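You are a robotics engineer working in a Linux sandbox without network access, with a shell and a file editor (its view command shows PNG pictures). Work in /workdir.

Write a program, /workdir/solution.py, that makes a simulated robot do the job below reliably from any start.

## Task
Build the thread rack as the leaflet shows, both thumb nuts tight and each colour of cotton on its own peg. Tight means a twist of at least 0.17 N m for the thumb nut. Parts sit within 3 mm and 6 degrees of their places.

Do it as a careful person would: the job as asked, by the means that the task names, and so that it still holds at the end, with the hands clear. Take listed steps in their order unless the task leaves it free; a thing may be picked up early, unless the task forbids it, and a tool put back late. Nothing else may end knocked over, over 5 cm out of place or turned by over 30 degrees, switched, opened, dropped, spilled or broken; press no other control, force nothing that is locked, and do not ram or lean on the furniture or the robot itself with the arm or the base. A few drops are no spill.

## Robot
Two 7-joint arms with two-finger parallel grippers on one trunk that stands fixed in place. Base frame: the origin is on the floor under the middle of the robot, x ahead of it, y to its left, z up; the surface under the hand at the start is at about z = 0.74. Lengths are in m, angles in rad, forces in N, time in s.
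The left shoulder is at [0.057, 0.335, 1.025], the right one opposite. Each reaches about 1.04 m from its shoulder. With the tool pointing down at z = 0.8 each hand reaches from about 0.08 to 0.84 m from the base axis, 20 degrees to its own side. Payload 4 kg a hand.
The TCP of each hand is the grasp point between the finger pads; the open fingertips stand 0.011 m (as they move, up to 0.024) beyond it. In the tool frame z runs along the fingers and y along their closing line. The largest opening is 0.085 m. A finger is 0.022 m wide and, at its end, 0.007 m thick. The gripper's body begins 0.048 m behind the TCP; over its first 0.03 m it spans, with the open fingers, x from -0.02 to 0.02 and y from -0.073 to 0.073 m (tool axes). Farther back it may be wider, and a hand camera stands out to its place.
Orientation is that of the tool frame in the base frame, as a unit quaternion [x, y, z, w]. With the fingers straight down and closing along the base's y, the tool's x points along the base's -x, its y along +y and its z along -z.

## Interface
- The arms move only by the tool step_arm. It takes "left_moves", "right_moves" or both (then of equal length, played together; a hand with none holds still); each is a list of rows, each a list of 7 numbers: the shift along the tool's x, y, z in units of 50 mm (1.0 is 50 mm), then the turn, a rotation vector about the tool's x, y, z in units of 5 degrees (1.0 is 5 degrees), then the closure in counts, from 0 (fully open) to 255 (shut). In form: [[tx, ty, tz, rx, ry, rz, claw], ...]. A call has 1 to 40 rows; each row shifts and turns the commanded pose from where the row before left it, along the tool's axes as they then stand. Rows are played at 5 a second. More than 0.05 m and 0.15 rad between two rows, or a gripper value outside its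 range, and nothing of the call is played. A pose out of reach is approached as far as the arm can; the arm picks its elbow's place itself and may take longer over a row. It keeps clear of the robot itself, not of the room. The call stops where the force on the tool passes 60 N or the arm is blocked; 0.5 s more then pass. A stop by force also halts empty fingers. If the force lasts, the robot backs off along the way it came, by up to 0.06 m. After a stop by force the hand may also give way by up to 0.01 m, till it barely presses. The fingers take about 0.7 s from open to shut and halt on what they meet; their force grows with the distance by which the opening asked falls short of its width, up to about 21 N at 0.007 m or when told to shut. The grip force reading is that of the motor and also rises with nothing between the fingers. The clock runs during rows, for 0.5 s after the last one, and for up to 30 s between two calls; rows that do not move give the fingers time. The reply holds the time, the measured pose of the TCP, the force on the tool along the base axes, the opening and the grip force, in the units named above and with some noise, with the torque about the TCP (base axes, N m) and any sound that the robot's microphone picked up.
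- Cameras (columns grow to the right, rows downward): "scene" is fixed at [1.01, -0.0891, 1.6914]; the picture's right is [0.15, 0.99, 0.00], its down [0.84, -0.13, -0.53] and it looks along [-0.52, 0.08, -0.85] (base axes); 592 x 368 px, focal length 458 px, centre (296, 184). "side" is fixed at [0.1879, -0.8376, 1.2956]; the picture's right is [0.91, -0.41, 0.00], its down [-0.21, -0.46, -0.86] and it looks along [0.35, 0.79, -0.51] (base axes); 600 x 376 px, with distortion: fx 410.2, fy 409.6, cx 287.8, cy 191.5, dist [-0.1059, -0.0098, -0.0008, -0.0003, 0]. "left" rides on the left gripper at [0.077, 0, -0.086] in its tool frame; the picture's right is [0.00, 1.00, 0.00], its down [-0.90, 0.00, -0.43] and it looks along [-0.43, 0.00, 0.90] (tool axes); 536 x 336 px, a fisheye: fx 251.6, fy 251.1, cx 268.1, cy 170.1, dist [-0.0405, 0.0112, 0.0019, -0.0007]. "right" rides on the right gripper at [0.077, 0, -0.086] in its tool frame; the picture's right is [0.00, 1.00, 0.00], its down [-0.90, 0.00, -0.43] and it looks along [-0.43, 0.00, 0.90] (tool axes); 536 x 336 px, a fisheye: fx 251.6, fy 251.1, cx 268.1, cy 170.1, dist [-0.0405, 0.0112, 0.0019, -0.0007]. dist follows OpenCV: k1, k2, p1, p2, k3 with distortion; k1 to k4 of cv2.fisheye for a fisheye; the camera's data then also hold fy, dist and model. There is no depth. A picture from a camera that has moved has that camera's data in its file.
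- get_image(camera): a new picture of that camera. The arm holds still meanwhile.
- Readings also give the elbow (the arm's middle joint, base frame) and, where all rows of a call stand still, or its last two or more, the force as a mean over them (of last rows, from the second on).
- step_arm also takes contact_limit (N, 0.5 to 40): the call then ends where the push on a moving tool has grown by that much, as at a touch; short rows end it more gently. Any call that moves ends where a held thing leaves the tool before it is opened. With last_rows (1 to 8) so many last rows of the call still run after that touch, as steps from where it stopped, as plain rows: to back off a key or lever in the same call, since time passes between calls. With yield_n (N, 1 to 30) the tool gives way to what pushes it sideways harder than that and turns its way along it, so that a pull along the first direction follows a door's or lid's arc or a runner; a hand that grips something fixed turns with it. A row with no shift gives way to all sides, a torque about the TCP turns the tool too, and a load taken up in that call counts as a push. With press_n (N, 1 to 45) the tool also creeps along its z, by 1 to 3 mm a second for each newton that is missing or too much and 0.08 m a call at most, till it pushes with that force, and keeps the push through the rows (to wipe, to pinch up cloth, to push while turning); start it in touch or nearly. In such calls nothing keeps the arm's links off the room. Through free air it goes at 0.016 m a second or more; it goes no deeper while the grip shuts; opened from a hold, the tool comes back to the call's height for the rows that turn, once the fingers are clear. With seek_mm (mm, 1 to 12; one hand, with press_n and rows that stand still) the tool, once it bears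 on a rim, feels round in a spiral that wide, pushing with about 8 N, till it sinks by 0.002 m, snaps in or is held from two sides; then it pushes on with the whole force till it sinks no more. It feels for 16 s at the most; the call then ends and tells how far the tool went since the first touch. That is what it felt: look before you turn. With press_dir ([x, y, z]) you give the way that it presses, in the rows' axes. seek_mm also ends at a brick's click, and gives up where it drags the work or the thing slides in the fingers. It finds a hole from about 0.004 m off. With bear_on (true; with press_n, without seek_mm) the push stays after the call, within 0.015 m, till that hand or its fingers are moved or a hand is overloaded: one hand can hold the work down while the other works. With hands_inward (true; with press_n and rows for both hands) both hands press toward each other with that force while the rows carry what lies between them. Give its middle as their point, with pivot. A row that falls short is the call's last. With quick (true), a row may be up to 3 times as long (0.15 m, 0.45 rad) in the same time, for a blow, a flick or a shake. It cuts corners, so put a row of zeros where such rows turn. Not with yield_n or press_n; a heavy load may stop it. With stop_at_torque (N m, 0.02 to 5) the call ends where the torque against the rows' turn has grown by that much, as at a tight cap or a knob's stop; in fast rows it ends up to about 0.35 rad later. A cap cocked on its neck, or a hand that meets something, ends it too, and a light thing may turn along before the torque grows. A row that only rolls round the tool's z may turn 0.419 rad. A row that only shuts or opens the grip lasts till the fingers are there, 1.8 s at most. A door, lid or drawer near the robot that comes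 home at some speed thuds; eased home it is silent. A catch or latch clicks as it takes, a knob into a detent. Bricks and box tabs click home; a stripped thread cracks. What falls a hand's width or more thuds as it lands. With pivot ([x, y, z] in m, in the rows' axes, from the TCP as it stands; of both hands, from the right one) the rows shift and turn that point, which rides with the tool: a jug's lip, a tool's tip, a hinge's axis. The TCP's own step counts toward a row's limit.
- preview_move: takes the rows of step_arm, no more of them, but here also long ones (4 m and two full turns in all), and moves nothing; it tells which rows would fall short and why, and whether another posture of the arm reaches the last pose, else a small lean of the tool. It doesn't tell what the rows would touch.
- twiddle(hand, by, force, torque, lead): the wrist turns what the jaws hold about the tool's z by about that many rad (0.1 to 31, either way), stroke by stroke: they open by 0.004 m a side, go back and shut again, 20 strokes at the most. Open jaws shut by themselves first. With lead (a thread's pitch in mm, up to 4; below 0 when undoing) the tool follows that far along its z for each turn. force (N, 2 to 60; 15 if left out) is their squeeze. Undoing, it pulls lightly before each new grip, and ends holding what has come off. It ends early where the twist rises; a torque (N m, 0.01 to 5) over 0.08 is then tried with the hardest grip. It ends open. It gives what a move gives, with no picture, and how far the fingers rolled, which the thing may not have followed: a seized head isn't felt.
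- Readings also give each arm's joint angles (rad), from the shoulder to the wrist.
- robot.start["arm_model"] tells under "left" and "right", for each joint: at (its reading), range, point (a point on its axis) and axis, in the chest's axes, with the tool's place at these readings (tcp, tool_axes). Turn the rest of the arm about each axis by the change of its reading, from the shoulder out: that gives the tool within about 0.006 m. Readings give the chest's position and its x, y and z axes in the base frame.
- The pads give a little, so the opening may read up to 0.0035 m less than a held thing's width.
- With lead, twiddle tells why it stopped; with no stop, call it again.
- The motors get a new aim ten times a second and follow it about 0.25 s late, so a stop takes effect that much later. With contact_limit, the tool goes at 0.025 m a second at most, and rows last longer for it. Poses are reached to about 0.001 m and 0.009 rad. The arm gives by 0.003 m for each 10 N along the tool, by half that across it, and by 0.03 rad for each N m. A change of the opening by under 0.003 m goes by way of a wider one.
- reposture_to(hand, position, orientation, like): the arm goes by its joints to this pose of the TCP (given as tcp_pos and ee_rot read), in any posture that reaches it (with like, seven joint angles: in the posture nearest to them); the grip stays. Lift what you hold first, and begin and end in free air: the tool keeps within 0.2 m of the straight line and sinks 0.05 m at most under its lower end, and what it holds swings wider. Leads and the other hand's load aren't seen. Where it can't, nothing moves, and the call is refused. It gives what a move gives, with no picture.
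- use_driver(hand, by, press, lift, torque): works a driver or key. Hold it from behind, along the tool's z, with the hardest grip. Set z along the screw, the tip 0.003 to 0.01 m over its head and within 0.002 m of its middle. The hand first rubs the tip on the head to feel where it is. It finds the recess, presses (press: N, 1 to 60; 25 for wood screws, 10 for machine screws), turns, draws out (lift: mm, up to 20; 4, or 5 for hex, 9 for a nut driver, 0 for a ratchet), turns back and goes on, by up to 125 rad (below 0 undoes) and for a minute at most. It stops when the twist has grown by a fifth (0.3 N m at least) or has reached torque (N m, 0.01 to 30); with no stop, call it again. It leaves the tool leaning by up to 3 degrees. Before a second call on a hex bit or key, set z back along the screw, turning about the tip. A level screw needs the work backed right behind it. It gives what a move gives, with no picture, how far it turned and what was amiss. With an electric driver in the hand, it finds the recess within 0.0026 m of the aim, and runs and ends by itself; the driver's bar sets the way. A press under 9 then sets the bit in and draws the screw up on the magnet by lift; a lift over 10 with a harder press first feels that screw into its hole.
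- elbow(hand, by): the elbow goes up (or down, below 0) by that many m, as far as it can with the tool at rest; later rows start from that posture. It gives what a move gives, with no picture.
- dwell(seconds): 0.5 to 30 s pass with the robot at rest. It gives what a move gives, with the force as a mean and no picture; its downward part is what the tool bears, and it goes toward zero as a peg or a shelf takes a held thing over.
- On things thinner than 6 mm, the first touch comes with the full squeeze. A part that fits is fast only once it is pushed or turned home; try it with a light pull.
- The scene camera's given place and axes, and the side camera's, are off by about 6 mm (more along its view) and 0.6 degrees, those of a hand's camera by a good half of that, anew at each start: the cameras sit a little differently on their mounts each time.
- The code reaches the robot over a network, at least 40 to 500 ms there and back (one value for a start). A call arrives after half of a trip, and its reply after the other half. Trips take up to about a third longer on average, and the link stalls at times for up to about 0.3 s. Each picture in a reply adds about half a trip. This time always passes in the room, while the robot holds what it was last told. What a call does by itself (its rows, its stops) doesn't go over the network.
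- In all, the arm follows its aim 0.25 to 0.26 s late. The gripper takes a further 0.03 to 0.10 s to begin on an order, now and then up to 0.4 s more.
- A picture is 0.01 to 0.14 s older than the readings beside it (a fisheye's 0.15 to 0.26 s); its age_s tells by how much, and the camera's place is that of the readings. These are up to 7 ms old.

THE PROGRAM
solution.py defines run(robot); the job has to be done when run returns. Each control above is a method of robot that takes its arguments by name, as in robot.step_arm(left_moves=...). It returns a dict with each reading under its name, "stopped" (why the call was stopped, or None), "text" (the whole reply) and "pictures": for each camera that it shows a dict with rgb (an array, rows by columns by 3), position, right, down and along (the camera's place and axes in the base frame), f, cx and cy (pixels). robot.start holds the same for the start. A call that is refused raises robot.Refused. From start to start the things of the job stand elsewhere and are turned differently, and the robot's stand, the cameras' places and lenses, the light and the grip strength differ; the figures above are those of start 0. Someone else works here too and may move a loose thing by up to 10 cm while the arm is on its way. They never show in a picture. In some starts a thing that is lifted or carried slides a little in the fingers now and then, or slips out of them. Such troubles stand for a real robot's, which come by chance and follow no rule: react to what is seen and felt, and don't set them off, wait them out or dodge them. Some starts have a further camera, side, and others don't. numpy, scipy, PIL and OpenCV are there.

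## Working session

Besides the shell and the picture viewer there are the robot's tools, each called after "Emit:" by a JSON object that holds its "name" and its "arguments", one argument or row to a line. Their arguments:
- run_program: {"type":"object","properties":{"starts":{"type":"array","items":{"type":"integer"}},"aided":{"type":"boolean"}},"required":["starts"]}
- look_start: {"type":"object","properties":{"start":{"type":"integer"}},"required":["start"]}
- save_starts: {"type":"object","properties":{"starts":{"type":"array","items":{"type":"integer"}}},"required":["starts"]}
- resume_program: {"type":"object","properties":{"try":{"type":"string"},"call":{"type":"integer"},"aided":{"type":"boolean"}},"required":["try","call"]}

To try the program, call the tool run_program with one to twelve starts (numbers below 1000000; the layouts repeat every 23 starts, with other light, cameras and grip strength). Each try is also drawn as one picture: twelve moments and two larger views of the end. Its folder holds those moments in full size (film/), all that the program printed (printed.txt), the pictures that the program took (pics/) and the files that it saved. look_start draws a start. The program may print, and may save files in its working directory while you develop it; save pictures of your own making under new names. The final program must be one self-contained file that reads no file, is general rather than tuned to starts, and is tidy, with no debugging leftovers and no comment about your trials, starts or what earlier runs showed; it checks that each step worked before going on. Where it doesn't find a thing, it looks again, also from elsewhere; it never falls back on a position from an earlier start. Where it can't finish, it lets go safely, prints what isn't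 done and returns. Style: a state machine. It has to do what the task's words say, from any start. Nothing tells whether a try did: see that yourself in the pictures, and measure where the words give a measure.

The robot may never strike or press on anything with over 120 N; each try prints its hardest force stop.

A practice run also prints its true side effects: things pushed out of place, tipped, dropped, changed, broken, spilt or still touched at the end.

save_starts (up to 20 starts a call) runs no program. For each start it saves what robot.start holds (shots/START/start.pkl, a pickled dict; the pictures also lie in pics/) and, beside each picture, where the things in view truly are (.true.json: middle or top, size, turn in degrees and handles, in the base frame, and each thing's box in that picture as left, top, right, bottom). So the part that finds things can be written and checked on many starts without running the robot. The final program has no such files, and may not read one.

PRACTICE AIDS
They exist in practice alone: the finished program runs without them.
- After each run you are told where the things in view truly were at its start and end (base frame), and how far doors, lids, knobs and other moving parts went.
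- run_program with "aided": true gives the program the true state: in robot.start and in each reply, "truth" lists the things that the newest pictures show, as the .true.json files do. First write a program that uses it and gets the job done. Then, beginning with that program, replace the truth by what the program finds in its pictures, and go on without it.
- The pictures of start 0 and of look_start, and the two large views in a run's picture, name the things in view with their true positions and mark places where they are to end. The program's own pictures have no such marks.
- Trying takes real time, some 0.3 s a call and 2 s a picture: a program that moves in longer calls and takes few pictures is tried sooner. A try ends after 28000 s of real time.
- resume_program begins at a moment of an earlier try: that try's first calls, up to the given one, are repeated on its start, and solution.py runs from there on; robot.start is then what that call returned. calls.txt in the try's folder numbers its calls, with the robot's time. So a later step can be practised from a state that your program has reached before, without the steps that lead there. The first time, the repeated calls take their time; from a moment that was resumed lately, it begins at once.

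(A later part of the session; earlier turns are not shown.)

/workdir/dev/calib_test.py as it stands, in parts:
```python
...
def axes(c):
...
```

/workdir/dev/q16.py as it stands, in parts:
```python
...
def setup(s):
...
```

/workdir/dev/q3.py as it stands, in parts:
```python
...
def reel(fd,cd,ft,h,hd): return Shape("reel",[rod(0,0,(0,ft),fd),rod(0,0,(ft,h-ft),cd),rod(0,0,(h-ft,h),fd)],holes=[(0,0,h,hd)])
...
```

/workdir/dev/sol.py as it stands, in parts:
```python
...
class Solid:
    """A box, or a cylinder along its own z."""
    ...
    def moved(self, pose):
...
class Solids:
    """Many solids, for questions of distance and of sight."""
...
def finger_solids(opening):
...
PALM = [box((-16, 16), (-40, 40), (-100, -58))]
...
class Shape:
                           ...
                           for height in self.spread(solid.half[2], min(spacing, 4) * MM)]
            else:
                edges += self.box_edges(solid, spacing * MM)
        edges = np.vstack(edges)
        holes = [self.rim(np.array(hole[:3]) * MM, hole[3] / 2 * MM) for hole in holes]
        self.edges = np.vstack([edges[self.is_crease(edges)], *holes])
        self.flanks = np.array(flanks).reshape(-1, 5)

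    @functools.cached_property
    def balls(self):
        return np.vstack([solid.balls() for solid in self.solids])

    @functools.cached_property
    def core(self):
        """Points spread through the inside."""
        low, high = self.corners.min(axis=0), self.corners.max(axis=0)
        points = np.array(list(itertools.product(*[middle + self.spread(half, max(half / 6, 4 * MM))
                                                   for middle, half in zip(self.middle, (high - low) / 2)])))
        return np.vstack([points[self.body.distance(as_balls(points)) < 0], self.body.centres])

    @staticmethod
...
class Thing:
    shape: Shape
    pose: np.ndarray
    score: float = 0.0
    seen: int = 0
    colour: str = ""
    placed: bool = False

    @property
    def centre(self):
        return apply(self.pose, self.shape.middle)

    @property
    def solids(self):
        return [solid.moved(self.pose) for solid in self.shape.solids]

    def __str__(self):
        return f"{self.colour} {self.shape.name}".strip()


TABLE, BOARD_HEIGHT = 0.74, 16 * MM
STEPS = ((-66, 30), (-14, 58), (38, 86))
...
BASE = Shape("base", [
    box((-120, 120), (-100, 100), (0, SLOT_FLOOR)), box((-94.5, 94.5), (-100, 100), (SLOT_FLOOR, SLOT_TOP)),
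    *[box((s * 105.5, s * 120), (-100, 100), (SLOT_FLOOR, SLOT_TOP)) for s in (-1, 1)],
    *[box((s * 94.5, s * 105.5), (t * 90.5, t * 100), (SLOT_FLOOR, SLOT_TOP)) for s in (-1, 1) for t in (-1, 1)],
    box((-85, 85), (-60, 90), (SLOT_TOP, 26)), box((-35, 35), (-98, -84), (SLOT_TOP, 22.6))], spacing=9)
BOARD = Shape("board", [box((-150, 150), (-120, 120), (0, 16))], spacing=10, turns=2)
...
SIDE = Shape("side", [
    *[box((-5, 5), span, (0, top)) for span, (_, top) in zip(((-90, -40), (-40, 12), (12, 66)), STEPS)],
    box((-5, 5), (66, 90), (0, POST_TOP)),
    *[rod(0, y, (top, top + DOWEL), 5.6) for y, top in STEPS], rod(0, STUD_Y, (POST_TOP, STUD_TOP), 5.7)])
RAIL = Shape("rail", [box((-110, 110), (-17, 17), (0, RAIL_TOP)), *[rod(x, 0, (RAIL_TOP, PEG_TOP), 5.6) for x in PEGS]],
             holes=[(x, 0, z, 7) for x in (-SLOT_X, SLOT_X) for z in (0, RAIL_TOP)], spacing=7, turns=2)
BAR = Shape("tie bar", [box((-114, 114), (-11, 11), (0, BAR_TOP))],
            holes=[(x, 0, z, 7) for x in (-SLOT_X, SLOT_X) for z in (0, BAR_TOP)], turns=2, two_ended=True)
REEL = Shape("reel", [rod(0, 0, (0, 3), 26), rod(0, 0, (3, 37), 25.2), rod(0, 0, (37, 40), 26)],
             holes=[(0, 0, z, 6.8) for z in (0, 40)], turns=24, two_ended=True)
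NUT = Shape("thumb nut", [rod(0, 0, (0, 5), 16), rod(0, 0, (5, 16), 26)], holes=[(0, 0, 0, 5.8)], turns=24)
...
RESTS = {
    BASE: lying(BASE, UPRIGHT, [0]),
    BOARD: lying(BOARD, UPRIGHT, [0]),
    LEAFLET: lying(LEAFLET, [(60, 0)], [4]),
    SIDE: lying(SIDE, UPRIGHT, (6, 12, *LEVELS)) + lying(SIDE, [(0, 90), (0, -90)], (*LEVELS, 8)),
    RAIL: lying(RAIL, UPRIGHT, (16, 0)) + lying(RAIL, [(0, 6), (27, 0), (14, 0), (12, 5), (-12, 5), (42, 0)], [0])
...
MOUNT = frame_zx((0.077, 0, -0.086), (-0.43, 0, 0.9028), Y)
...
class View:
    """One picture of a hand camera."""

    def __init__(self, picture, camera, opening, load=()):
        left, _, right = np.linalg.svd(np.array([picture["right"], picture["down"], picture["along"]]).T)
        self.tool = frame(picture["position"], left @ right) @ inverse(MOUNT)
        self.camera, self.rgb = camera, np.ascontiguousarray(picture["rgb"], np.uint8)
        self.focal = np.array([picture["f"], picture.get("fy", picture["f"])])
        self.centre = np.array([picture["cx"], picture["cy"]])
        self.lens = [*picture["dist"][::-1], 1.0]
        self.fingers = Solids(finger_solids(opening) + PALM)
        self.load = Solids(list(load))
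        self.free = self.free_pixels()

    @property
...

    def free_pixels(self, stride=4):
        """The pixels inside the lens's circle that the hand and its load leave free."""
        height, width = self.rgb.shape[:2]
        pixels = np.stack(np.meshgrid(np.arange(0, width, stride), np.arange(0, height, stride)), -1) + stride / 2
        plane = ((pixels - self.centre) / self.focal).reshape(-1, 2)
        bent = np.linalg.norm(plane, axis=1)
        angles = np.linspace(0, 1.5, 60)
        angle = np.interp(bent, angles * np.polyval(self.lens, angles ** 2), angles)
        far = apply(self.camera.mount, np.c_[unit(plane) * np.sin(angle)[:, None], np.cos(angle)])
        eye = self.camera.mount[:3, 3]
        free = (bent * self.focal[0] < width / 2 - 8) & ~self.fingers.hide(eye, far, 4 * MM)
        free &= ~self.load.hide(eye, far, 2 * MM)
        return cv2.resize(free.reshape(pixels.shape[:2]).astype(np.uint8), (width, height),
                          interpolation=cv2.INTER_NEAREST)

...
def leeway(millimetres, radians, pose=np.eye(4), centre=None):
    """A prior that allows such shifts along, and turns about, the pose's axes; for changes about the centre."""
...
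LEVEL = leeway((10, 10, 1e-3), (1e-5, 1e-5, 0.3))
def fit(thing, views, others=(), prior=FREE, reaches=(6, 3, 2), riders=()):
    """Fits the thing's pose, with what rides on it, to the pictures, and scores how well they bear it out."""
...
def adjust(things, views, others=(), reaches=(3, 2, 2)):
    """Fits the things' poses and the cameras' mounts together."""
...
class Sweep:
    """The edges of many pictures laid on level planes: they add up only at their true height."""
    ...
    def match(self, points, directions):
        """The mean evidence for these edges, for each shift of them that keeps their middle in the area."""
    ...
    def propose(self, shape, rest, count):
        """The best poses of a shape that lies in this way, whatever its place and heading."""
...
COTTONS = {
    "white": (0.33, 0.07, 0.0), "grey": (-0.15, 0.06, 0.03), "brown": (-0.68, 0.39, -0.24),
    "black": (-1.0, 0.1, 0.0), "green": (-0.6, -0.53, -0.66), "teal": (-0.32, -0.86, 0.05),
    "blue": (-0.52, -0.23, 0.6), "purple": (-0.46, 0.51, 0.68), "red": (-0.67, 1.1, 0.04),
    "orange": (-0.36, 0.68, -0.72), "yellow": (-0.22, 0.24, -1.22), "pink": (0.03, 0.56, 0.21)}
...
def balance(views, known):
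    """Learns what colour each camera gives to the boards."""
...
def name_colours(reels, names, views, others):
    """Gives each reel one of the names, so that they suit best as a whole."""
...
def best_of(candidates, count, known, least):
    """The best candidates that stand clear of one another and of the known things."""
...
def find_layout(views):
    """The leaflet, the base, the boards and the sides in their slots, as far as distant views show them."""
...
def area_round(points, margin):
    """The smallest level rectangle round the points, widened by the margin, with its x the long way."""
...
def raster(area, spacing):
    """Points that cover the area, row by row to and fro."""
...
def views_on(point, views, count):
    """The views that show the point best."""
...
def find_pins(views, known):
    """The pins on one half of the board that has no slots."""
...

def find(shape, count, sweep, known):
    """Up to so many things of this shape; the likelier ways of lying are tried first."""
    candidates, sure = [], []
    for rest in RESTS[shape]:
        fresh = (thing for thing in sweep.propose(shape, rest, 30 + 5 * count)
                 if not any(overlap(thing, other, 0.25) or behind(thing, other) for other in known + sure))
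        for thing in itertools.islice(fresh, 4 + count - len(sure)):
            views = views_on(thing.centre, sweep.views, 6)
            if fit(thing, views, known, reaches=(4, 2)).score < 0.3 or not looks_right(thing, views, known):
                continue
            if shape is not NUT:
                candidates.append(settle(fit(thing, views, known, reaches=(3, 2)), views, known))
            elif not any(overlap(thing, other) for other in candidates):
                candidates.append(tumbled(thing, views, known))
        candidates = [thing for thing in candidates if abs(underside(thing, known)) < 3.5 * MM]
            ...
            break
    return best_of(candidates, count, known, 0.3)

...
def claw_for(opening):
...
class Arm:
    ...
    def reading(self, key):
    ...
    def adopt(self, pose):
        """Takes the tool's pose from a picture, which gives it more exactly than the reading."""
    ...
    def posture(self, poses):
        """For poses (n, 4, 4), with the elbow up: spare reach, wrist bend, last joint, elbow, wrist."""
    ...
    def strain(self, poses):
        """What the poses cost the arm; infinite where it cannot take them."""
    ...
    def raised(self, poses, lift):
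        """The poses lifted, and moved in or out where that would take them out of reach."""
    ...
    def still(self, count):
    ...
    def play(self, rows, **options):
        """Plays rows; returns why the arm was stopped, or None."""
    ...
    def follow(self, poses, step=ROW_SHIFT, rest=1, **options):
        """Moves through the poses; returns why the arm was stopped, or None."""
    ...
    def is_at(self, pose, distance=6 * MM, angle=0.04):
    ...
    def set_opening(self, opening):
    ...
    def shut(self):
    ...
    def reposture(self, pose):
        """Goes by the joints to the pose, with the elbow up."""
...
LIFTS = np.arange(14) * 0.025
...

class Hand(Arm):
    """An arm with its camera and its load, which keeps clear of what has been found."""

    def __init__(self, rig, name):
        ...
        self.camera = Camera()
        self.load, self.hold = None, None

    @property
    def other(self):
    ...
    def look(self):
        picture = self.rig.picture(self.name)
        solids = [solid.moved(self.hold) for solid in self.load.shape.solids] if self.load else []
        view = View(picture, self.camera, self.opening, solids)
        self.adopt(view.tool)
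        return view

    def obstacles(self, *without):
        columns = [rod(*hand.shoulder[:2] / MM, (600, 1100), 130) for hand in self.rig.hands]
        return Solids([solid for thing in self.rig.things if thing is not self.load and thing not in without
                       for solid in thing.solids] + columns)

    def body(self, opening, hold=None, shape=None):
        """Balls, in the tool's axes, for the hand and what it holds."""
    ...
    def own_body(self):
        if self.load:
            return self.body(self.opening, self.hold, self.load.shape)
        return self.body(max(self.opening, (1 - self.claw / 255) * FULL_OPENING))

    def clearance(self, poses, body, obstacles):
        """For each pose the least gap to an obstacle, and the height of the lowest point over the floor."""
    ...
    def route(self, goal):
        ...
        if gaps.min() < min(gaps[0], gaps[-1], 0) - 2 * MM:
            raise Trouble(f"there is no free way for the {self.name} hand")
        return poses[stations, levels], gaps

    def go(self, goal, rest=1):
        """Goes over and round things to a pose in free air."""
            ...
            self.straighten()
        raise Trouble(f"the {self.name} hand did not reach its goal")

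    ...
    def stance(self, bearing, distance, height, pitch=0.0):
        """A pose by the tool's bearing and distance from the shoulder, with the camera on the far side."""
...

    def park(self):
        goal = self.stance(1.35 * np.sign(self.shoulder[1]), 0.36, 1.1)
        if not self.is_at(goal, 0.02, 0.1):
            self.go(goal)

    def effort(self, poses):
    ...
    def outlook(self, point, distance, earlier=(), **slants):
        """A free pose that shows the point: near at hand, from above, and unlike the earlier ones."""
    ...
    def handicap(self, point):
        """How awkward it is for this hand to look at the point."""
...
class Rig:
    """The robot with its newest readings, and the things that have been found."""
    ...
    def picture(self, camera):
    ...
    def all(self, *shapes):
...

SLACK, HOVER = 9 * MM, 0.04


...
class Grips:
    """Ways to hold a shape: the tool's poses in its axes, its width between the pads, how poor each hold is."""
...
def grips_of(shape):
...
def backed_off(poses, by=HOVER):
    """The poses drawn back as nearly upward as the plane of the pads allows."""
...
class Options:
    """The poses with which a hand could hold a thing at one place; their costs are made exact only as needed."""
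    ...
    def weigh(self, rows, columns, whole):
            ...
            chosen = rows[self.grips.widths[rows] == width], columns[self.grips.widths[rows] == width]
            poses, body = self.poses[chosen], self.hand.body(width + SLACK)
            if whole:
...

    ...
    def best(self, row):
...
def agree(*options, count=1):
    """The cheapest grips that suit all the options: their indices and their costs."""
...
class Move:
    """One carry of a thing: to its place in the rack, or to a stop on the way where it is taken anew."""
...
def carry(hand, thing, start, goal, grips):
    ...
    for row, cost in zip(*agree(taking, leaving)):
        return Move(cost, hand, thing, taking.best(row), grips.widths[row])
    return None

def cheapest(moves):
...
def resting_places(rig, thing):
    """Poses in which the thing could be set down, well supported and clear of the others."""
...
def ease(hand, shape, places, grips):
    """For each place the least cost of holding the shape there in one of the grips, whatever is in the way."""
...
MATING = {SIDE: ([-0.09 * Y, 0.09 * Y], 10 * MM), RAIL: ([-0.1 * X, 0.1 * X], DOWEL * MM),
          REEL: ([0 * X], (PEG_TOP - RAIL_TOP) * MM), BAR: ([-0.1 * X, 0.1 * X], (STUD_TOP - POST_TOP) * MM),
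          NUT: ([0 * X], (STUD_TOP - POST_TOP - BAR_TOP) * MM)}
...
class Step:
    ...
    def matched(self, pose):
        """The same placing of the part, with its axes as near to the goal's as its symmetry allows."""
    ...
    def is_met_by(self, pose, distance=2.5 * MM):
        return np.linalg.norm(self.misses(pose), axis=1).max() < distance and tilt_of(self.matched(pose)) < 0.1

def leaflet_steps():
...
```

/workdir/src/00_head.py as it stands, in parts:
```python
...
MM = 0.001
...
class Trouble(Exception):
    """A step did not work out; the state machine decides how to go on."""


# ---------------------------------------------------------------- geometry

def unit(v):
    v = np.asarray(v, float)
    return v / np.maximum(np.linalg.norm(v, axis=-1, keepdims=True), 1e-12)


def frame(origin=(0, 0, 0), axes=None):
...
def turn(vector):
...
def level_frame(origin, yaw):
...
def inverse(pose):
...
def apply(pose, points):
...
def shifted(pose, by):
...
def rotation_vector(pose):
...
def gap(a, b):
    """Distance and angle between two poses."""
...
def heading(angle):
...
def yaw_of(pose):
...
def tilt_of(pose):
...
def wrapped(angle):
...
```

```bash
cd /workdir && python3 - <<'E'
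import re
def sub(f,a,b,n=1):
    s=open(f).read(); assert s.count(a)>=1,(f,a); open(f,'w').write(s.replace(a,b) if n==0 else s.replace(a,b,n))
sub('src/30_vision.py','''    def __init__(self, picture, camera, opening, load=()):''','''    def __init__(self, picture, camera, opening):''')
sub('src/30_vision.py','''        self.fingers = Solids(finger_solids(opening) + PALM)
        self.load = Solids(list(load))
        self.free = self.free_pixels()
''','''        self.fingers, self.load = Solids(finger_solids(opening) + PALM), Solids([])
''')
sub('src/30_vision.py','''    def free_pixels(self, stride=4):
        """The pixels inside the lens's circle that the hand and its load leave free."""
        height, width = self.rgb.shape[:2]
''','''    @functools.cached_property
    def free(self):
        """The pixels inside the lens's circle that the hand and its load leave free."""
        (height, width), stride = self.rgb.shape[:2], 4
''')
sub('src/50_motion.py','''        self.load, self.hold = None, None
''','''        self.load = None
''')
sub('src/50_motion.py','''        picture = self.rig.picture(self.name)
        solids = [solid.moved(self.hold) for solid in self.load.shape.solids] if self.load else []
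        view = View(picture, self.camera, self.opening, solids)
        self.adopt(view.tool)
        return view
''','''        view = View(self.rig.picture(self.name), self.camera, self.opening)
        self.adopt(view.tool)
        if self.load:
            self.load.measure(view)
        return view
''')
sub('src/50_motion.py','''if thing is not self.load and thing not in without
                       for solid in thing.solids] + columns)''','''if thing not in without for solid in thing.solids] + columns)''')
sub('src/50_motion.py','''            return self.body(self.opening, self.hold, self.load.shape)''','''            return self.body(self.opening, self.load.hold, self.load.thing.shape)''')
sub('src/50_motion.py','''class Hand(Arm):''','''class Load:
    """A thing between the fingers; its hold is its pose in the tool's axes."""

    FIRM, LOOSE = ((1.0, 0.6, 0.7), (0.012, 0.012, 0.01)), ((6, 0.6, 6), (0.015, 0.2, 0.015))

    def __init__(self, thing, width, hold):
        self.thing, self.width, self.hold, self.anchor, self.best = thing, width, hold, hold, 0.55

    def fitted(self, view, hold, freedom, reaches):
        trial = Thing(self.thing.shape, view.tool @ hold)
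        return fit(trial, [view], (), leeway(*freedom, view.tool, trial.centre), reaches)

    def measure(self, view):
        """Takes the hold from a picture: as it was grasped, unless it has plainly slid."""
        seen = self.fitted(view, self.anchor, self.FIRM, (4, 2))
        slides = [(0, 0, 0)]
        if seen.score < 0.8 * self.best:
            slides = itertools.product((0, -4 * MM, 4 * MM), (0, -4 * MM, 4 * MM, 9 * MM), (0, -0.15, 0.15))
        slid = max((self.fitted(view, frame((x, 0, z)) @ turn(pitch * Y) @ self.anchor, self.LOOSE, (6, 3, 2))
                    for x, z, pitch in slides), key=lambda trial: trial.score)
        note("hold", self.thing, "firm", seen.score, seen.seen, deviation(view.tool @ self.anchor, seen.pose, view.tool, seen.shape), "loose", slid.score, deviation(view.tool @ self.anchor, slid.pose, view.tool, seen.shape))  # DBG
        if slid.score > seen.score + 0.05:
            seen, self.anchor = slid, inverse(view.tool) @ slid.pose
        self.hold, self.best = inverse(view.tool) @ seen.pose, max(self.best, seen.score)
        self.thing.pose = seen.pose
        view.load = Solids([solid.moved(self.hold) for solid in seen.shape.solids])


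class Hand(Arm):''')
sub('src/60_grasps.py','''SLACK, HOVER = 9 * MM, 0.04
''','''HOVER = 0.04


def spread_for(width):
    """How wide the fingers open round a thing; most for the thin sides, which tip at a touch."""
    return max(width + 9 * MM, 24 * MM)
''')
sub('src/60_grasps.py','self.hand.body(width + SLACK)','self.hand.body(spread_for(width))')
sub('src/34_finding.py','''def find(shape, count, sweep, known):''','''def find(shape, count, sweep, known, doubtful=True):''')
sub('src/34_finding.py','''    return best_of(candidates, count, known, 0.3)''','''    return best_of(candidates, count, known, 0.3) if doubtful else sure''')
E
cat > src/01_dbg.py <<'E'
np.set_printoptions(precision=1, suppress=True, linewidth=250)  # DBG
CLOCK = [0, 0, 0]  # DBG
def note(*words):  # DBG
    print("%6.1f c%d p%d" % tuple(CLOCK), *[("%.2f" % w if isinstance(w, (float, np.floating)) else w) for w in words], flush=True)  # DBG
def deviation(a, b, axes=np.eye(4), shape=None):  # DBG
    middle = np.zeros(3) if shape is None else shape.middle  # DBG
    return np.r_[(apply(b, middle) - apply(a, middle)) @ axes[:3, :3] / MM, np.degrees(rotation_vector(b @ inverse(a))) @ axes[:3, :3]]  # DBG
E
cat > src/70_handling.py <<'E'


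# ---------------------------------------------------------------- handling

TOUCH = 2.5
PECKS = [0 * X] * 2 + [radius * MM * heading(radius + 2 * np.pi * index / count)
                       for radius, count in ((0.9, 5), (1.7, 7)) for index in range(count)]


class Lost(Trouble):
    """A thing is not where it was thought to be."""

    def __init__(self, thing, why="is not where it was"):
        super().__init__(f"the {thing} {why}")
        self.thing = thing


def confirm(thing, views, others, prior=LEVEL, riders=()):
    """Whether the thing is still about where it was; if so, its pose is brought up to date."""
    before = [(part, part.pose) for part in (thing, *riders)]
    fit(thing, views, others, prior, riders=riders)
    note("confirm", thing, thing.score, thing.seen, deviation(before[0][1], thing.pose, shape=thing.shape))  # DBG
    if thing.score >= 0.28:
        return True
    for part, pose in before:
        part.pose = pose
    return False


def clear_of(hand, grasp, thing):
    """The lowest pose over the grasp at which the open hand is well clear of the thing."""
    poses = np.concatenate([hand.raised(backed_off(grasp)[None], lift) for lift in LIFTS[:8]])
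    gaps, _ = hand.clearance(poses, hand.own_body(), Solids(thing.solids))
    return poses[np.argmax(np.where(np.isfinite(hand.strain(poses)), np.minimum(gaps, 0.012), -1))]


def approach(hand, grasp, width, thing):
    """Takes the open hand to just over the thing."""
    hand.other.park()
    hand.claw = claw_for(spread_for(width))
    hand.go(clear_of(hand, grasp, thing))


def reach_down(hand, grasp):
    """Lowers the open fingers round a thing; False if they meet something."""
    if not hand.is_at(backed_off(grasp), 8 * MM, 0.1):
        hand.go(backed_off(grasp))
    stopped = hand.follow([backed_off(grasp, 0.85 * HOVER), grasp], 5 * MM, contact_limit=4)
    note("down", stopped, deviation(grasp, hand.pose, grasp), hand.force)  # DBG
    return hand.is_at(grasp, 3 * MM)


def let_go(hand, width):
    """Opens the fingers and draws them back."""
    hand.set_opening(spread_for(width))
    hand.load = None
    hand.follow([backed_off(hand.aim)], 8 * MM)


def is_gripping(hand, width):
    return -4 * MM < hand.opening - width < 2 * MM


def take(move):
    """Takes up the thing; False if it has shifted so that the grasp must be chosen anew."""
    hand, thing, rig = move.hand, move.thing, move.hand.rig
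    grip = inverse(thing.pose) @ move.grasp
    approach(hand, move.grasp, move.width, thing)
    if not confirm(thing, [hand.look()], rig.things):
        raise Lost(thing)
    grasp = thing.pose @ grip
    if gap(grasp, move.grasp)[0] > 4 * MM or gap(grasp, move.grasp)[1] > 0.15:
        return False
    reached = reach_down(hand, grasp)
    if reached:
        hand.shut()
    note("shut", hand.opening / MM, hand.force)  # DBG
    if not reached or not is_gripping(hand, move.width):
        let_go(hand, move.width)
        raise Lost(thing, "could not be grasped")
    stray = inverse(hand.pose) @ grasp
    hand.load = Load(thing, move.width, frame(stray[:3, 3] * [1, 0, 1]) @ turn(rotation_vector(stray) * Y) @ inverse(grip))
    rig.things.remove(thing)
    stopped = hand.follow([shifted(hand.aim, HOVER * Z)], 6 * MM)
    if stopped or not is_gripping(hand, move.width):
        raise Trouble(f"the {thing} did not come up: {stopped}")
    hand.look()
    return True


def attitude_for(hand, goal):
    """Which of the load's like attitudes at the goal suits the hand best, as it is held."""
    load = hand.load
    options = Options(hand, load.thing, goal, Grips(inverse(load.hold)[None], np.array([load.width]), np.zeros(1)))
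    if not len(agree(options)[0]):
        return None
    return inverse(goal) @ options.best(0) @ load.hold


def lower(hand, target, marks):
    """Lowers the load through marks (height over the target, length of a row) till it touches; returns its height."""
    heights, steps = np.array(marks).T
    stopped = hand.follow([shifted(target, height * Z) for height in heights], steps, contact_limit=TOUCH)
    note("lower", stopped and stopped[:30], deviation(target, hand.pose), hand.force, hand.reading("torque") * 100)  # DBG
    if not is_gripping(hand, hand.load.width):
        raise Trouble(f"the {hand.load.thing} has left the fingers")
    return hand.pose[2, 3] - target[2, 3]


def release(hand):
    """Leaves the load where it is, and returns a view of it from above."""
    thing, width, grasp = hand.load.thing, hand.load.width, hand.pose
    thing.pose = grasp @ hand.load.hold
    hand.rig.things.append(thing)
    let_go(hand, width)
    clear = clear_of(hand, grasp, thing)
    if not hand.is_at(clear, 8 * MM, 0.1):
        hand.go(clear)
    return hand.look()


def set_down(hand, place):
    """Sets the load down at a resting place."""
    thing, attitude = hand.load.thing, attitude_for(hand, place)
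    if attitude is None:
        raise Trouble(f"the {thing} cannot be set down as it is held")
    hand.go(shifted(place @ attitude @ inverse(hand.load.hold), 0.03 * Z))
    hand.look()
    lower(hand, place @ attitude @ inverse(hand.load.hold), [(0.025, 4 * MM), (4 * MM, 4 * MM), (-5 * MM, MM)])
    view = release(hand)
    thing.pose = place @ attitude
    if not confirm(thing, [view], hand.rig.things):
        raise Lost(thing)


# ---------------------------------------------------------------- the rack

# How far a part may sit from where it was last seen: millimetres and radians in its own axes.
PLAY = {SIDE: ((0.5, 0.5, 0.1), (0.001, 0.01, 0.004)), RAIL: ((1, 0.7, 0.3), (0.01, 0.003, 0.006)),
        BAR: ((1.5, 0.7, 0.3), (0.01, 0.003, 0.006)), REEL: ((1, 1, 0.5), (0.02, 0.02, 0.01)),
        NUT: ((1, 1, 2), (0.02, 0.02, 0.01))}
SEATING = ((2, 2, 4), (0.04, 0.04, 0.02))


class Rack:
    """The steps of the leaflet, and the parts that stand so far."""

    def __init__(self, rig):
        self.rig, self.steps, self.views = rig, leaflet_steps(), []

    def resting_on(self, step):
        return [other.part for other in self.steps if other.part and step in other.below and len(other.below) == 1]

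    def refit(self, step, freedom, reaches=(3, 2)):
        part, before = step.part, step.part.pose
        fit(part, self.views, self.rig.things, leeway(*freedom, part.pose, part.centre), reaches, self.resting_on(step))
        note("  refit", step.name, part.score, part.seen, deviation(before, part.pose, before), "off", step.misses(part.pose).ravel() / MM)  # DBG

    def locate(self, view, step):
        """Finds the rack as a whole in the newest views, and then the parts that this step rests on."""
        self.views = [*self.views[-1:], view]
        base, *riders = [other.part for other in self.steps if other.part]
        if not confirm(base, [view], self.rig.things, leeway((3, 3, 1e-3), (1e-5, 1e-5, 0.02)), riders):
            raise Lost(base)
        for below in step.below:
            if below.part is not base:
                self.refit(below, PLAY[below.shape])

    def insert(self, hand, step):
        """Feels the load into its place, with light pecks round where the pictures put that."""
        load, depth = hand.load, MATING[step.shape][1]
        attitude = attitude_for(hand, step.goal)
        if attitude is None:
            raise Trouble(f"the {step.name} cannot go into its place as it is held")

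        def target():
            return step.goal @ attitude @ inverse(load.hold)

        self.views = []
        hand.go(hand.raised(shifted(target(), depth * Z)[None], 0.03)[0])
        self.locate(hand.look(), step)
        lower(hand, target(), [(depth + 0.02, 5 * MM), (depth + 5 * MM, 5 * MM)])
        self.locate(hand.look(), step)
        for peck in PECKS:
            aim = shifted(target(), peck)
            hand.follow([shifted(aim, (depth + 3 * MM) * Z)], 3 * MM)
            note("peck", peck / MM, deviation(aim, hand.pose))  # DBG
            height = lower(hand, aim, [(depth - 4 * MM, MM), (2 * MM, 2 * MM), (-2 * MM, MM)])
            if height < depth - 3 * MM:
                hand.look()
                note("in?", step.misses(load.thing.pose).ravel() / MM)  # DBG
                if step.misses(load.thing.pose)[:, 2].max() < depth - 3 * MM:
                    return
            hand.follow([shifted(hand.aim, (depth + 4 * MM - height) * Z)], 3 * MM)
            self.locate(hand.look(), step)
        raise Trouble(f"the {step.name} did not find its place")

    def accept(self, step, thing, view):
        """Counts the thing as part of the rack if the view shows it in its place; a nut may still stand high."""
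        self.views, step.part, thing.placed = [], thing, True
        thing.pose = shifted(step.goal, (step.shape is NUT) * step.misses(thing.pose)[0, 2] * Z)
        self.locate(view, step)
        self.refit(step, SEATING, (6, 3, 2))
        if thing.score < 0.28 or not step.is_met_by(thing.pose):
            step.part, thing.placed = None, False
            raise Lost(thing, "does not sit in its place")


# ---------------------------------------------------------------- screwing

NUT_WIDTH, THREAD, TIGHT = 26 * MM, 1 * MM, 0.26


@dataclass
class Stroke:
    """A clockwise turn of a hand round the stud: its grip on the nut, and the angles that it passes."""
    cost: float
    hand: Hand
    grip: np.ndarray
    angles: np.ndarray

    def poses(self, nut, angles):
        """The tool's poses at these angles."""
        return [level_frame(nut.pose[:3, 3], angle) @ self.grip for angle in angles]


def strokes_of(hand, step):
    """For each slant of the tool, the longest strokes that the hand can make round the step's stud."""
    grips = grips_of(NUT)
    slants = np.round(np.degrees(np.arctan2(grips.poses[:, 0, 2], -grips.poses[:, 2, 2])))
    grips = grips[np.concatenate([np.flatnonzero(slants == slant)[np.argsort(grips.costs[slants == slant])[:3]]
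                                  for slant in np.unique(slants[np.abs(slants) < 80])])]
    options = Options(hand, step.part, frame(step.goal[:3, 3]), grips)
    options.weigh(*np.nonzero(~options.exact), whole=True)
    for grip, hold, poses, costs in zip(grips.poses, grips.costs, options.poses, options.cost):
        rolls = hand.posture(poses)[2]
        for first in np.flatnonzero(np.isfinite(costs)):
            turns = (first - np.arange(NUT.turns)) % NUT.turns
            smooth = np.isfinite(costs[turns[1:]]) & (np.abs(np.diff(rolls[turns])) < 0.6)
            for count in range(2, 2 + int(np.cumprod(smooth).sum())):
                angles = (first - np.arange(count)) * 2 * np.pi / NUT.turns
                yield Stroke(hold + costs[turns[:count]].max() + 10 / np.ptp(angles), hand, grip, angles)


def twist(hand, nut):
    """The torque with which the nut resists being turned clockwise, as a mean of some readings."""
    readings = []
    for _ in range(4):
        hand.play(hand.still(1))
        readings.append((hand.reading("torque") + np.cross(hand.pose[:3, 3] - nut.centre, hand.force))[2])
    note("twist", np.array(readings) * 100, hand.force)  # DBG
    return np.mean(readings)
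E
cat > src/80_job.py <<'E'


# ---------------------------------------------------------------- the job

KIT = {SIDE: 2, RAIL: 3, BAR: 1, REEL: 12, NUT: 2}
LOOKOUTS = ((0.6, 0.36), (0.1, 0.56), (-0.3, 0.62), (-0.7, 0.45), (0.0, 0.36))
PATIENCE = 8


class Job:
    """The state machine: each state is a method that returns the next state, or None at the end."""

    def __init__(self, robot):
        self.rig = Rig(robot)
        self.rack = Rack(self.rig)
        self.step, self.move, self.stroke = self.rack.steps[0], None, None
        self.views, self.last_seen, self.turned = [], None, 0.0

    def run(self, state=None):
        state = state or self.unfold
        while state:
            self.snapshot(state)  # DBG
            try:
                state = state()
            except Trouble as trouble:
                state = self.recovery(trouble)

    # getting to know the table

    def unfold(self):
        """Brings both arms up and out to the sides, elbows up."""
        for hand in self.rig.hands:
            hand.follow(hand.raised(hand.aim[None], 1.15 - hand.aim[2, 3]))
        for hand in self.rig.hands:
            hand.reposture(hand.stance(1.35 * np.sign(hand.shoulder[1]), 0.36, 1.15))
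        return self.look_round

    def look_round(self):
        """Finds the large things from high up."""
        rig, again = self.rig, self.step.failures
        rig.floor = TABLE + 0.25
        for hand in rig.hands:
            for bearing, distance in LOOKOUTS:
                hand.go(hand.stance((bearing + 0.15 * np.sin(2 * again)) * np.sign(hand.shoulder[1]), distance, 1.16, 0.5))
                self.views.append(hand.look())
            hand.park()
        rig.things = find_layout(self.views)
        if not rig.all(BASE) or len(rig.all(BOARD)) < 2 and again < 2:
            raise Trouble("the base and the kit's boards were not all found")
        self.step.part = rig.all(BASE)[0]
        self.step.part.placed = True
        rig.floor = TABLE + (0.04 if len(rig.all(SIDE)) == 2 else 0.15)
        return self.survey

    def tour(self, points, distance=0.27):
        """Views of the points, each by the hand that it suits; views of the same point differ."""
        views = []
        owners = [min(self.rig.hands, key=lambda hand: hand.handicap(point) + 0.3 * (not hand.other.is_parked)) for point in points]
        for hand in sorted(self.rig.hands, key=lambda hand: hand.is_parked):
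            views += self.visit(hand, [point for point, owner in zip(points, owners) if owner is hand], distance)
        return views

    def visit(self, hand, points, distance):
        """Views of the points by one hand; a point that it cannot get at is left out."""
        views, earlier = [], []
        for point in points:
            hand.other.park()
            pose = hand.outlook(point, distance, [pose for seen, pose in earlier if np.allclose(seen, point)])
            if pose is not None:
                earlier.append((point, pose))
                try:
                    hand.go(pose)
                except Blocked as blocked:
                    note("visit", blocked)  # DBG
                    continue
                views.append(hand.look())
        return views

    def survey(self):
        """Calibrates the cameras on the base and the boards, and finds all the parts."""
        rig = self.rig
        corners = np.vstack([apply(thing.pose, thing.shape.corners) for thing in rig.all(BASE, BOARD)])
        points, views = raster(area_round(corners, 0), 0.15), []
        owners = [min(rig.hands, key=lambda hand: hand.handicap(point)) for point in points]
        for hand in rig.hands[::-1]:
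            views += self.visit(hand, [self.step.part.centre] * 6 + [point for point, owner in zip(points, owners) if owner is hand], 0.27)
        adjust(rig.all(BASE, BOARD, SIDE), self.views + views, rig.things)
        balance(views, rig.things)
        rig.things += find_pins(views, rig.things)
        rig.area = area_round(corners, 0.11)
        self.take_stock(views, rig.area)
        rig.ground = Delaunay([thing.centre[:2] for thing in rig.things])
        rig.floor, self.views, self.step.done = TABLE, [], True
        return self.choose

    def missing(self):
        held = [hand.load.thing.shape for hand in self.rig.hands if hand.load]
        counts = {shape: count - len(self.rig.all(shape)) - held.count(shape) for shape, count in KIT.items()}
        return {shape: count for shape, count in counts.items() if count}

    def take_stock(self, views, area, doubtful=True):
        """Strikes off the loose parts that the views no longer show, and finds the missing ones in the area."""
        rig, sweep = self.rig, Sweep(views, area)
        for thing in rig.all(*KIT):
            near = [view for view in views_on(thing.centre, views, 4) if np.linalg.norm(view.pose[:3, 3] - thing.centre) < 0.35]
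            if not thing.placed and len(near) > 1 and not confirm(thing, near, rig.things) and thing.seen > 60:
                rig.things.remove(thing)
        for shape, count in self.missing().items():
            found = find(shape, count, sweep, rig.things, doubtful)
            rig.things += found
            note("found", shape.name, count, [(round(t.score, 2), (t.centre / MM).astype(int).tolist(), int(np.degrees(tilt_of(t.pose)))) for t in found])  # DBG
        named = {reel.colour for reel in rig.all(REEL)}
        name_colours([reel for reel in rig.all(REEL) if not reel.colour], [name for name in COTTONS if name not in named],
                     views, rig.things)

    def search_near(self):
        """Looks for what is missing round the place where it was last seen."""
        centre = np.r_[self.last_seen[:2], TABLE + 0.02]
        views = self.tour([centre + 0.07 * heading(self.step.failures + 2 * np.pi * index / 6) for index in range(6)])
        self.take_stock(views, Solid(frame(centre), np.array([0.2, 0.2, 0.1])), doubtful=False)
        self.views = views
        return self.search_all if self.missing() else self.choose

    def search_all(self):
        """Looks for what is missing all over the table, from other places each time."""
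        area = self.rig.area
        points = raster(Solid(area.pose, area.half - 0.06), 0.17) + 0.04 * heading(2.4 * self.step.failures)
        self.take_stock(self.views + self.tour(points), Solid(area.pose, area.half + 0.1))
        self.views = []
        return self.choose

    def search_base(self):
        """Finds the rack again after it has been moved."""
        rig, base = self.rig, self.rack.steps[0].part
        riders = [thing for thing in rig.things if thing.placed and thing is not base]
        others = [thing for thing in rig.things if not thing.placed]
        rig.floor = TABLE + 0.16
        views = self.tour([base.centre] * 4, 0.4)
        rig.floor = TABLE
        sweep = Sweep(views, Solid(frame(base.centre), np.array([0.3, 0.3, 0.1])), 3 * MM)
        trials = [Thing(BASE, base.pose), *sweep.propose(BASE, RESTS[BASE][0], 5)]
        found = best_of([fit(trial, views, others, LEVEL) for trial in trials], 1, [], 0.3)
        if not found:
            raise Lost(base)
        change = found[0].pose @ inverse(base.pose)
        for part in (base, *riders):
            part.pose = change @ part.pose
        return self.place if self.move and self.move.hand.load else self.choose

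    # building

    def choose(self):
        """Takes the first step of the leaflet that is not done."""
        self.step = next((step for step in self.rack.steps if not step.done), None)
        if self.step is None:
            return self.finish
        return self.start_screwing if self.step.part else self.plan

    def plan(self):
        step = self.step
        things = [thing for thing in self.rig.all(step.shape) if not thing.placed and thing.colour == step.colour]
        if not things:
            raise Missing(f"no {step.name} is in sight")
        self.move = plan(self.rig, things, step.goal)
        if self.move is None:
            raise Missing(f"no way was found to carry the {step.name}")
        note("plan", step.name, self.move.hand.name, self.move.cost, "pitch", np.degrees(np.pi - tilt_of(self.move.grasp)), "grip", (inverse(self.move.thing.pose) @ self.move.grasp)[:3, 3] / MM, "from", self.move.thing.centre / MM, "stop", None if self.move.stop is None else self.move.stop[:3, 3] / MM)  # DBG
        return self.pick

    def pick(self):
        if not take(self.move):
            return self.plan
        return self.place if self.move.stop is None else self.stop_over

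    def stop_over(self):
        """Sets the part down so that it can be taken in a better hold."""
        set_down(self.move.hand, self.move.stop)
        self.step.failures += 0.5
        return self.plan

    def place(self):
        self.rack.insert(self.move.hand, self.step)
        return self.check

    def check(self):
        """Lets go of the part and sees that it sits in its place."""
        self.rack.accept(self.step, self.move.thing, release(self.move.hand))
        self.step.done = self.step.shape is not NUT
        return self.choose

    def start_screwing(self):
        """Chooses how to turn the nut, and takes the open fingers down round it."""
        step, nut = self.step, self.step.part
        self.stroke = cheapest(stroke for hand in self.rig.hands for stroke in strokes_of(hand, step))
        if self.stroke is None:
            raise Trouble(f"no hand can turn the {step.name}")
        hand, first = self.stroke.hand, self.stroke.angles[:1]
        note("stroke", hand.name, self.stroke.cost, np.degrees(self.stroke.angles[[0, -1]]), "pitch", np.degrees(np.pi - tilt_of(self.stroke.grip)), self.stroke.grip[:3, 3] / MM)  # DBG
        approach(hand, self.stroke.poses(nut, first)[0], NUT_WIDTH, nut)
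        self.rack.views, self.turned = [], 0.0
        self.rack.locate(hand.look(), step)
        if not reach_down(hand, self.stroke.poses(nut, first)[0]):
            let_go(hand, NUT_WIDTH)
            raise Trouble(f"the fingers did not get round the {step.name}")
        return self.screw

    def screw(self):
        """One light stroke; the nut is tightened once it resists."""
        step, stroke, hand = self.step, self.stroke, self.stroke.hand
        hand.set_opening(NUT_WIDTH - 4 * MM)
        if not is_gripping(hand, NUT_WIDTH):
            let_go(hand, NUT_WIDTH)
            raise Trouble(f"the {step.name} is not between the fingers")
        stopped = hand.follow(stroke.poses(step.part, stroke.angles[1:]), rest=0, stop_at_torque=0.15)
        note("turned", stopped and stopped[:40], hand.opening / MM, hand.force, hand.reading("torque") * 100, np.degrees(stroke.reached(step.part)))  # DBG
        self.turned += stroke.angles[0] - stroke.reached(step.part)
        self.swing_back()
        if self.turned > 20 * np.pi:
            let_go(hand, NUT_WIDTH)
            raise Trouble(f"the {step.name} turns without getting tight")
        return self.tighten if stopped else self.screw

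    def swing_back(self):
        """Opens the fingers, takes them back to the stroke's start, and sees how far down the nut is."""
        step, stroke, hand = self.step, self.stroke, self.stroke.hand
        hand.set_opening(spread_for(NUT_WIDTH))
        angles = np.linspace(stroke.reached(step.part), stroke.angles[0], len(stroke.angles))
        if hand.follow(stroke.poses(step.part, angles)):
            raise Trouble(f"the {hand.name} hand was stopped as it swung back")
        self.rack.views = [hand.look()]
        self.rack.refit(step, PLAY[NUT])

    def tighten(self):
        """Turns slowly with a firm grip until the twist is enough."""
        step, stroke, hand = self.step, self.stroke, self.stroke.hand
        idle = twist(hand, step.part)
        hand.shut()
        for angle in np.arange(1, 16) * 0.03:
            hand.follow(stroke.poses(step.part, [stroke.angles[0] - angle]), rest=0)
            torque = twist(hand, step.part) - idle
            note("tighten", angle, torque, stroke.angles[0] - stroke.reached(step.part))  # DBG
            if torque > TIGHT:
                let_go(hand, NUT_WIDTH)
                step.done = True
                return self.choose
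        self.swing_back()
        self.step.failures += 0.5
        if self.step.failures > PATIENCE:
            raise Trouble("no")
        return self.screw

    # troubles, and the end

    def recovery(self, trouble):
        """The state that deals with a trouble."""
        print(f"{self.step.name}: {trouble}")
        self.step.failures += 1
        if self.step.failures > PATIENCE:
            return self.finish
        if not self.rack.steps[0].done:
            return self.look_round
        hand = self.move and self.move.hand
        if hand and hand.load and not is_gripping(hand, hand.load.width):
            self.last_seen, hand.load = apply(hand.pose @ hand.load.hold, hand.load.thing.shape.middle), None
            return self.search_near
        if isinstance(trouble, Lost) and trouble.thing.shape is BASE:
            return self.search_base
        if hand and hand.load:
            return self.unload
        if isinstance(trouble, Lost):
            self.rig.things.remove(trouble.thing)
            self.last_seen = trouble.thing.centre
            return self.search_near
        return self.search_all if isinstance(trouble, Missing) else self.choose

    def unload(self):
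        """Sets down the part that could not be placed, so that it can be taken anew."""
        hand = self.move.hand
        place = nearest_rest(hand)
        if place is None:
            raise Trouble(f"there is nowhere to set the {hand.load.thing} down")
        set_down(hand, place)
        return self.choose

    def finish(self):
        """Takes the hands clear and tells how the job stands."""
        for hand in self.rig.hands:
            try:
                hand.park()
            except Trouble as trouble:
                print(trouble)
        left = [step.name for step in self.rack.steps if not step.done]
        print("Not done: " + ", ".join(left) if left else "The rack is built and both thumb nuts are tight.")
        return None


def run(robot):
    Job(robot).run()
E
python3 - <<'E'
def sub(f,a,b,n=1):
    s=open(f).read(); assert s.count(a)>=1,(f,a); open(f,'w').write(s.replace(a,b) if n==0 else s.replace(a,b,n))
sub('/workdir/src/00_head.py','''    """A step did not work out; the state machine decides how to go on."""
''','''    """A step did not work out; the state machine decides how to go on."""


class Blocked(Trouble):
    """A hand cannot get where it should; nothing has been touched."""


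class Missing(Trouble):
    """No part that could serve is known."""
''')
sub('/workdir/src/50_motion.py','raise Trouble(f"there is no free way','raise Blocked(f"there is no free way')
sub('/workdir/src/50_motion.py','raise Trouble(f"the {self.name} hand did not reach','raise Blocked(f"the {self.name} hand did not reach')
sub('/workdir/src/50_motion.py','''    def park(self):
        goal = self.stance(1.35 * np.sign(self.shoulder[1]), 0.36, 1.1)
        if not self.is_at(goal, 0.02, 0.1):
            self.go(goal)
''','''    @property
    def berth(self):
        """The pose out to the side in which the arm leaves the table to the other one."""
        return self.stance(1.35 * np.sign(self.shoulder[1]), 0.36, 1.15)

    @property
    def is_parked(self):
        return self.is_at(self.berth, 0.02, 0.1)

    def park(self):
        if not self.is_parked:
            self.go(self.berth)
''')
sub('/workdir/src/80_job.py','hand.reposture(hand.stance(1.35 * np.sign(hand.shoulder[1]), 0.36, 1.15))','hand.reposture(hand.berth)')
sub('/workdir/src/70_handling.py','''        return [level_frame(nut.pose[:3, 3], angle) @ self.grip for angle in angles]
''','''        return [level_frame(nut.pose[:3, 3], angle) @ self.grip for angle in angles]

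    def reached(self):
        """The angle at which the hand stands."""
        middle = self.angles.mean()
        return middle + wrapped(yaw_of(self.hand.pose @ inverse(self.grip)) - middle)
''')
sub('/workdir/src/80_job.py','reached(step.part)','reached()',0)
sub('/workdir/src/70_handling.py','''def set_down(hand, place):''','''def nearest_rest(hand):
    """The nearest resting place at which the hand can leave its load, or None."""
    load = hand.load
    places = resting_places(hand.rig, load.thing)
    cost = ease(hand, load.thing.shape, places, load.grips) + 5 * np.linalg.norm(places[:, :3, 3] - hand.pose[:3, 3], axis=1)
    return next((place for place in places[np.argsort(cost)[:40]] if attitude_for(hand, place) is not None), None)


def set_down(hand, place):''')
sub('/workdir/src/70_handling.py','Grips(inverse(load.hold)[None], np.array([load.width]), np.zeros(1)))','load.grips)')
sub('/workdir/src/50_motion.py','''    def fitted(self, view''','''    @property
    def grips(self):
        return Grips(inverse(self.hold)[None], np.array([self.width]), np.zeros(1))

    def fitted(self, view''')
sub('/workdir/src/65_steps.py','''        return np.linalg.norm(self.misses(pose), axis=1).max() < distance and tilt_of(self.matched(pose)) < 0.1''','''        """Whether the part at this pose is in its place; a nut counts from where it is caught on its stud."""
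        misses = self.misses(pose)
        if self.shape is NUT:
            misses[:, 2] -= np.clip(misses[:, 2], 0, 6 * MM)
        return np.linalg.norm(misses, axis=1).max() < distance and tilt_of(self.matched(pose)) < 0.1''')
sub('/workdir/src/60_grasps.py','''        return Move(cost, hand,''','''        return Move(cost + 0.5 * hand.is_parked, hand,''')
E
cat > dev/logwrap.py <<'E'


def snapshot(job, state):
    import pickle, io
    class P(pickle.Pickler):
        def persistent_id(self, o):
            if isinstance(o, Shape): return ('shape', o.name)
            if o is job.rig.robot: return ('robot', '')
            if isinstance(o, View): return ('view', '')
    b = io.BytesIO(); reply = job.rig.reply
    job.rig.reply = {k: v for k, v in reply.items() if k not in ('pictures', 'truth')}
    P(b).dump(job); job.rig.reply = reply
    with open('states.pkl', 'ab') as f: pickle.dump((CLOCK[1], state.__name__, job.step and job.step.name, b.getvalue()), f)
    import time
    note('==', state.__name__, job.step and job.step.name, 'cpu %.0f' % time.process_time())
Job.snapshot = snapshot


def restore(blob, robot):
    import pickle, io
    shapes = {s.name: s for s in globals().values() if isinstance(s, Shape)}
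    class U(pickle.Unpickler):
        def persistent_load(self, pid): return shapes[pid[1]] if pid[0] == 'shape' else robot if pid[0] == 'robot' else None
        def find_class(self, module, name):
            return globals()[name] if name in globals() and isinstance(globals()[name], type) and not module.startswith(('numpy', 'scipy')) else super().find_class(module, name)
    job = U(io.BytesIO(blob)).load(); job.views = []; job.rack.views = []
    return job


_run = run
def run(robot):
    import pickle, time, sys, types
    if __name__ not in sys.modules or getattr(sys.modules[__name__], 'Job', None) is not Job:
        m = types.ModuleType(__name__); m.__dict__.update(globals()); sys.modules[__name__] = m
    class Spy:
        Refused = robot.Refused
        start = robot.start
        def __getattr__(self, name):
            def call(**kw):
                t = time.time(); CLOCK[1] += 1
                try:
                    r = getattr(robot, name)(**kw)
                except robot.Refused as e:
                    pickle.dump((name, kw, {'refused': str(e)}, 0), f); f.flush()
                    raise
                CLOCK[0] = r.get('time_s', CLOCK[0]); CLOCK[2] += name == 'get_image'
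                pickle.dump((name, kw, r, time.time() - t), f); f.flush()
                return r
            return call
    with open('log.pkl', 'wb') as f:
        pickle.dump(('start', {}, robot.start, 0), f)
        if 'RESUME' in globals():
            job = restore(RESUME[1], Spy()); job.rig.reply = {**job.rig.reply, **robot.start}
            job.run(getattr(job, RESUME[0]))
        else:
            _run(Spy())
E
cat > build.py <<'E'
import sys,glob,re,pickle
# build.py [test file] [--log] [--nosol] [--resume=RUN:CALL:STATE] : concatenates src into solution.py
args=[a for a in sys.argv[1:] if not a.startswith('--')]
full=''.join(open(f).read() for f in sorted(glob.glob('/workdir/src/*.py')))
wrap=open('/workdir/dev/logwrap.py').read()
open('/workdir/dev/sol.py','w').write(full+wrap)
src=full if '--log' in sys.argv else ''.join(l for l in full.splitlines(True) if not l.rstrip().endswith('# DBG'))
for a in args: src+='\n'+open(a).read()
if '--log' in sys.argv: src+=wrap
for a in sys.argv:
    if a.startswith('--resume='):
        run,call,state=a[9:].split(':'); f=open(glob.glob(f'/workdir/runs/{run}*/states.pkl')[0],'rb')
        while True:
            c,s,n,b=pickle.load(f)
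            if c==int(call) and s==state: break
        src+=f'\nRESUME={(s,b)!r}\n'
if '--nosol' not in sys.argv: open('/workdir/solution.py','w').write(src.rstrip('\n')+'\n')
compile(src,'solution.py','exec')
E
python3 build.py --log && cd dev && python3 q16.py 7; cat ../runs/013_start7/calls.txt | head -8
```

```text
[('reel', 182), ('thumb nut', 382), ('rail', 409), ('tie bar', 397), ('side', 396)] 1.3899521827697754
7 10s left side r 1.6 p0 | right side r 1.4 p0 | bottom rail r 2.0 p0 | middle rail r 1.9 p0 | top rail r 3.1 p15 | white r 1.8 p0 | grey r 2.3 p0 | brown r 1.8 p0 | black r 3.6 p30 | green r 2.7 p15 | teal r 2.4 p0 | blue r 3.5 p15 (1.2s) | purple r 2.1 p0 | red r 1.9 p0 | orange r 3.1 p15 | yellow r 2.8 p0 | pink r 2.0 p0 | tie bar r 2.1 p0 | left thumb nut r 3.6 p0 | right thumb nut r 3.6 p0
1 1.6 s step_arm
2 3.4 s step_arm
3 11.1 s reposture_to
4 19.2 s reposture_to
5 21.9 s step_arm
6 22.3 s get_image
7 25.3 s step_arm
8 25.8 s get_image
```

```bash
cd /workdir/dev && cat > dry.py <<'E'
# dry run of the job with the kinematic stand-in and no vision
from q16 import *
import io,contextlib
def dry(s,verbose=False):
    rig=setup(s); f=rig.robot; job=Job(f); job.rig=rig; job.rack.rig=rig
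    job.rack.steps[0].part=rig.all(BASE)[0]; job.rack.steps[0].part.placed=True; job.rack.steps[0].done=True
    pic=f.start['pictures']['left']
    def get_image(camera):
        P=f.P[camera]@MOUNT; f.r['time_s']+=.5
        return {'pictures':{camera:{**pic,'position':P[:3,3],'right':P[:3,0],'down':P[:3,1],'along':P[:3,2]}}}
    f.get_image=get_image; old=f.step_arm
    def step_arm(**kw):
        r=old(**kw); r['stopped']=None; sol.CLOCK[0]=r['time_s']
        for h in rig.hands:
            w=26*MM if job.step and job.step.part and job.step.shape is NUT else job.move.width if job.move and job.move.hand is h else 0
            if h.claw>claw_for(w): r[h.name+'_opening']=w-MM
            r[h.name+'_torque']=[0,0,0.3*(h.claw==255)]
        if kw.get('stop_at_torque') and job.turned>33: r['stopped']='torque'
        return r
    f.step_arm=step_arm
    def nofit(thing,*a,**k): thing.score=.6; return thing
    sol.fit=nofit; job.snapshot=lambda st:None
    job.take_stock=lambda *a,**k:None
    job.rack.steps[-1].failures=0
    b=io.StringIO()
    with contextlib.redirect_stdout(sys.stdout if verbose else b): job.run(job.choose)
    print(s,'t',round(f.r['time_s']),'cpu',round(time.process_time()))
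    for l in b.getvalue().splitlines():
        if not re.match(r' *[\d.]+ c\d+ p',l) or ' stroke ' in l or (' plan ' in l and 'stop None' not in l): print('  ',l[:170])
if __name__=='__main__':
    for s in sys.argv[1:]:
        if s!='-v': dry(int(s),'-v' in sys.argv)
E
python3 dry.py 7 8 19 1
```

```text
7 t 928 cpu 16
    542.1 c0 p0 stroke right 5.13 [300.  45.] pitch 0.00 [-3.5     0.     28.6731]
    745.9 c0 p0 stroke right 5.04 [285.  30.] pitch 0.00 [-3.5     0.     28.6731]
   The rack is built and both thumb nuts are tight.
8 t 957 cpu 29
    563.1 c0 p0 stroke right 5.10 [315.  45.] pitch 0.00 [-3.5     0.     28.6731]
    774.7 c0 p0 stroke right 5.06 [285.  30.] pitch 0.00 [-3.5     0.     28.6731]
   The rack is built and both thumb nuts are tight.
19 t 957 cpu 40
    566.9 c0 p0 stroke right 5.08 [315.  45.] pitch 0.00 [-3.5     0.     28.6731]
    774.9 c0 p0 stroke right 5.09 [285.  30.] pitch 0.00 [-3.5     0.     28.6731]
   The rack is built and both thumb nuts are tight.
1 t 1046 cpu 57
    957.4 c0 p0 plan left side left 4.18 pitch 59.90 grip [-0.     16.6903 77.375 ] from [ 878.0858 -126.4175  836.4511] stop [586.3725 -44.5469 740.    ]
     68.1 c0 p0 plan right side left 5.57 pitch 60.11 grip [ 0.     10.6281 80.875 ] from [918.7909 -86.569  836.5028] stop [538.6417 338.4482 756.    ]
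    641.1 c0 p0 stroke left 5.13 [285.  15.] pitch 0.00 [-3.5     0.     28.6731]
    859.9 c0 p0 stroke left 5.30 [300.  30.] pitch 0.00 [-3.5     0.     28.6731]
   The rack is built and both thumb nuts are tight.
```

```bash
cd /workdir
python3 build.py --log
```

```text
(no output)
```

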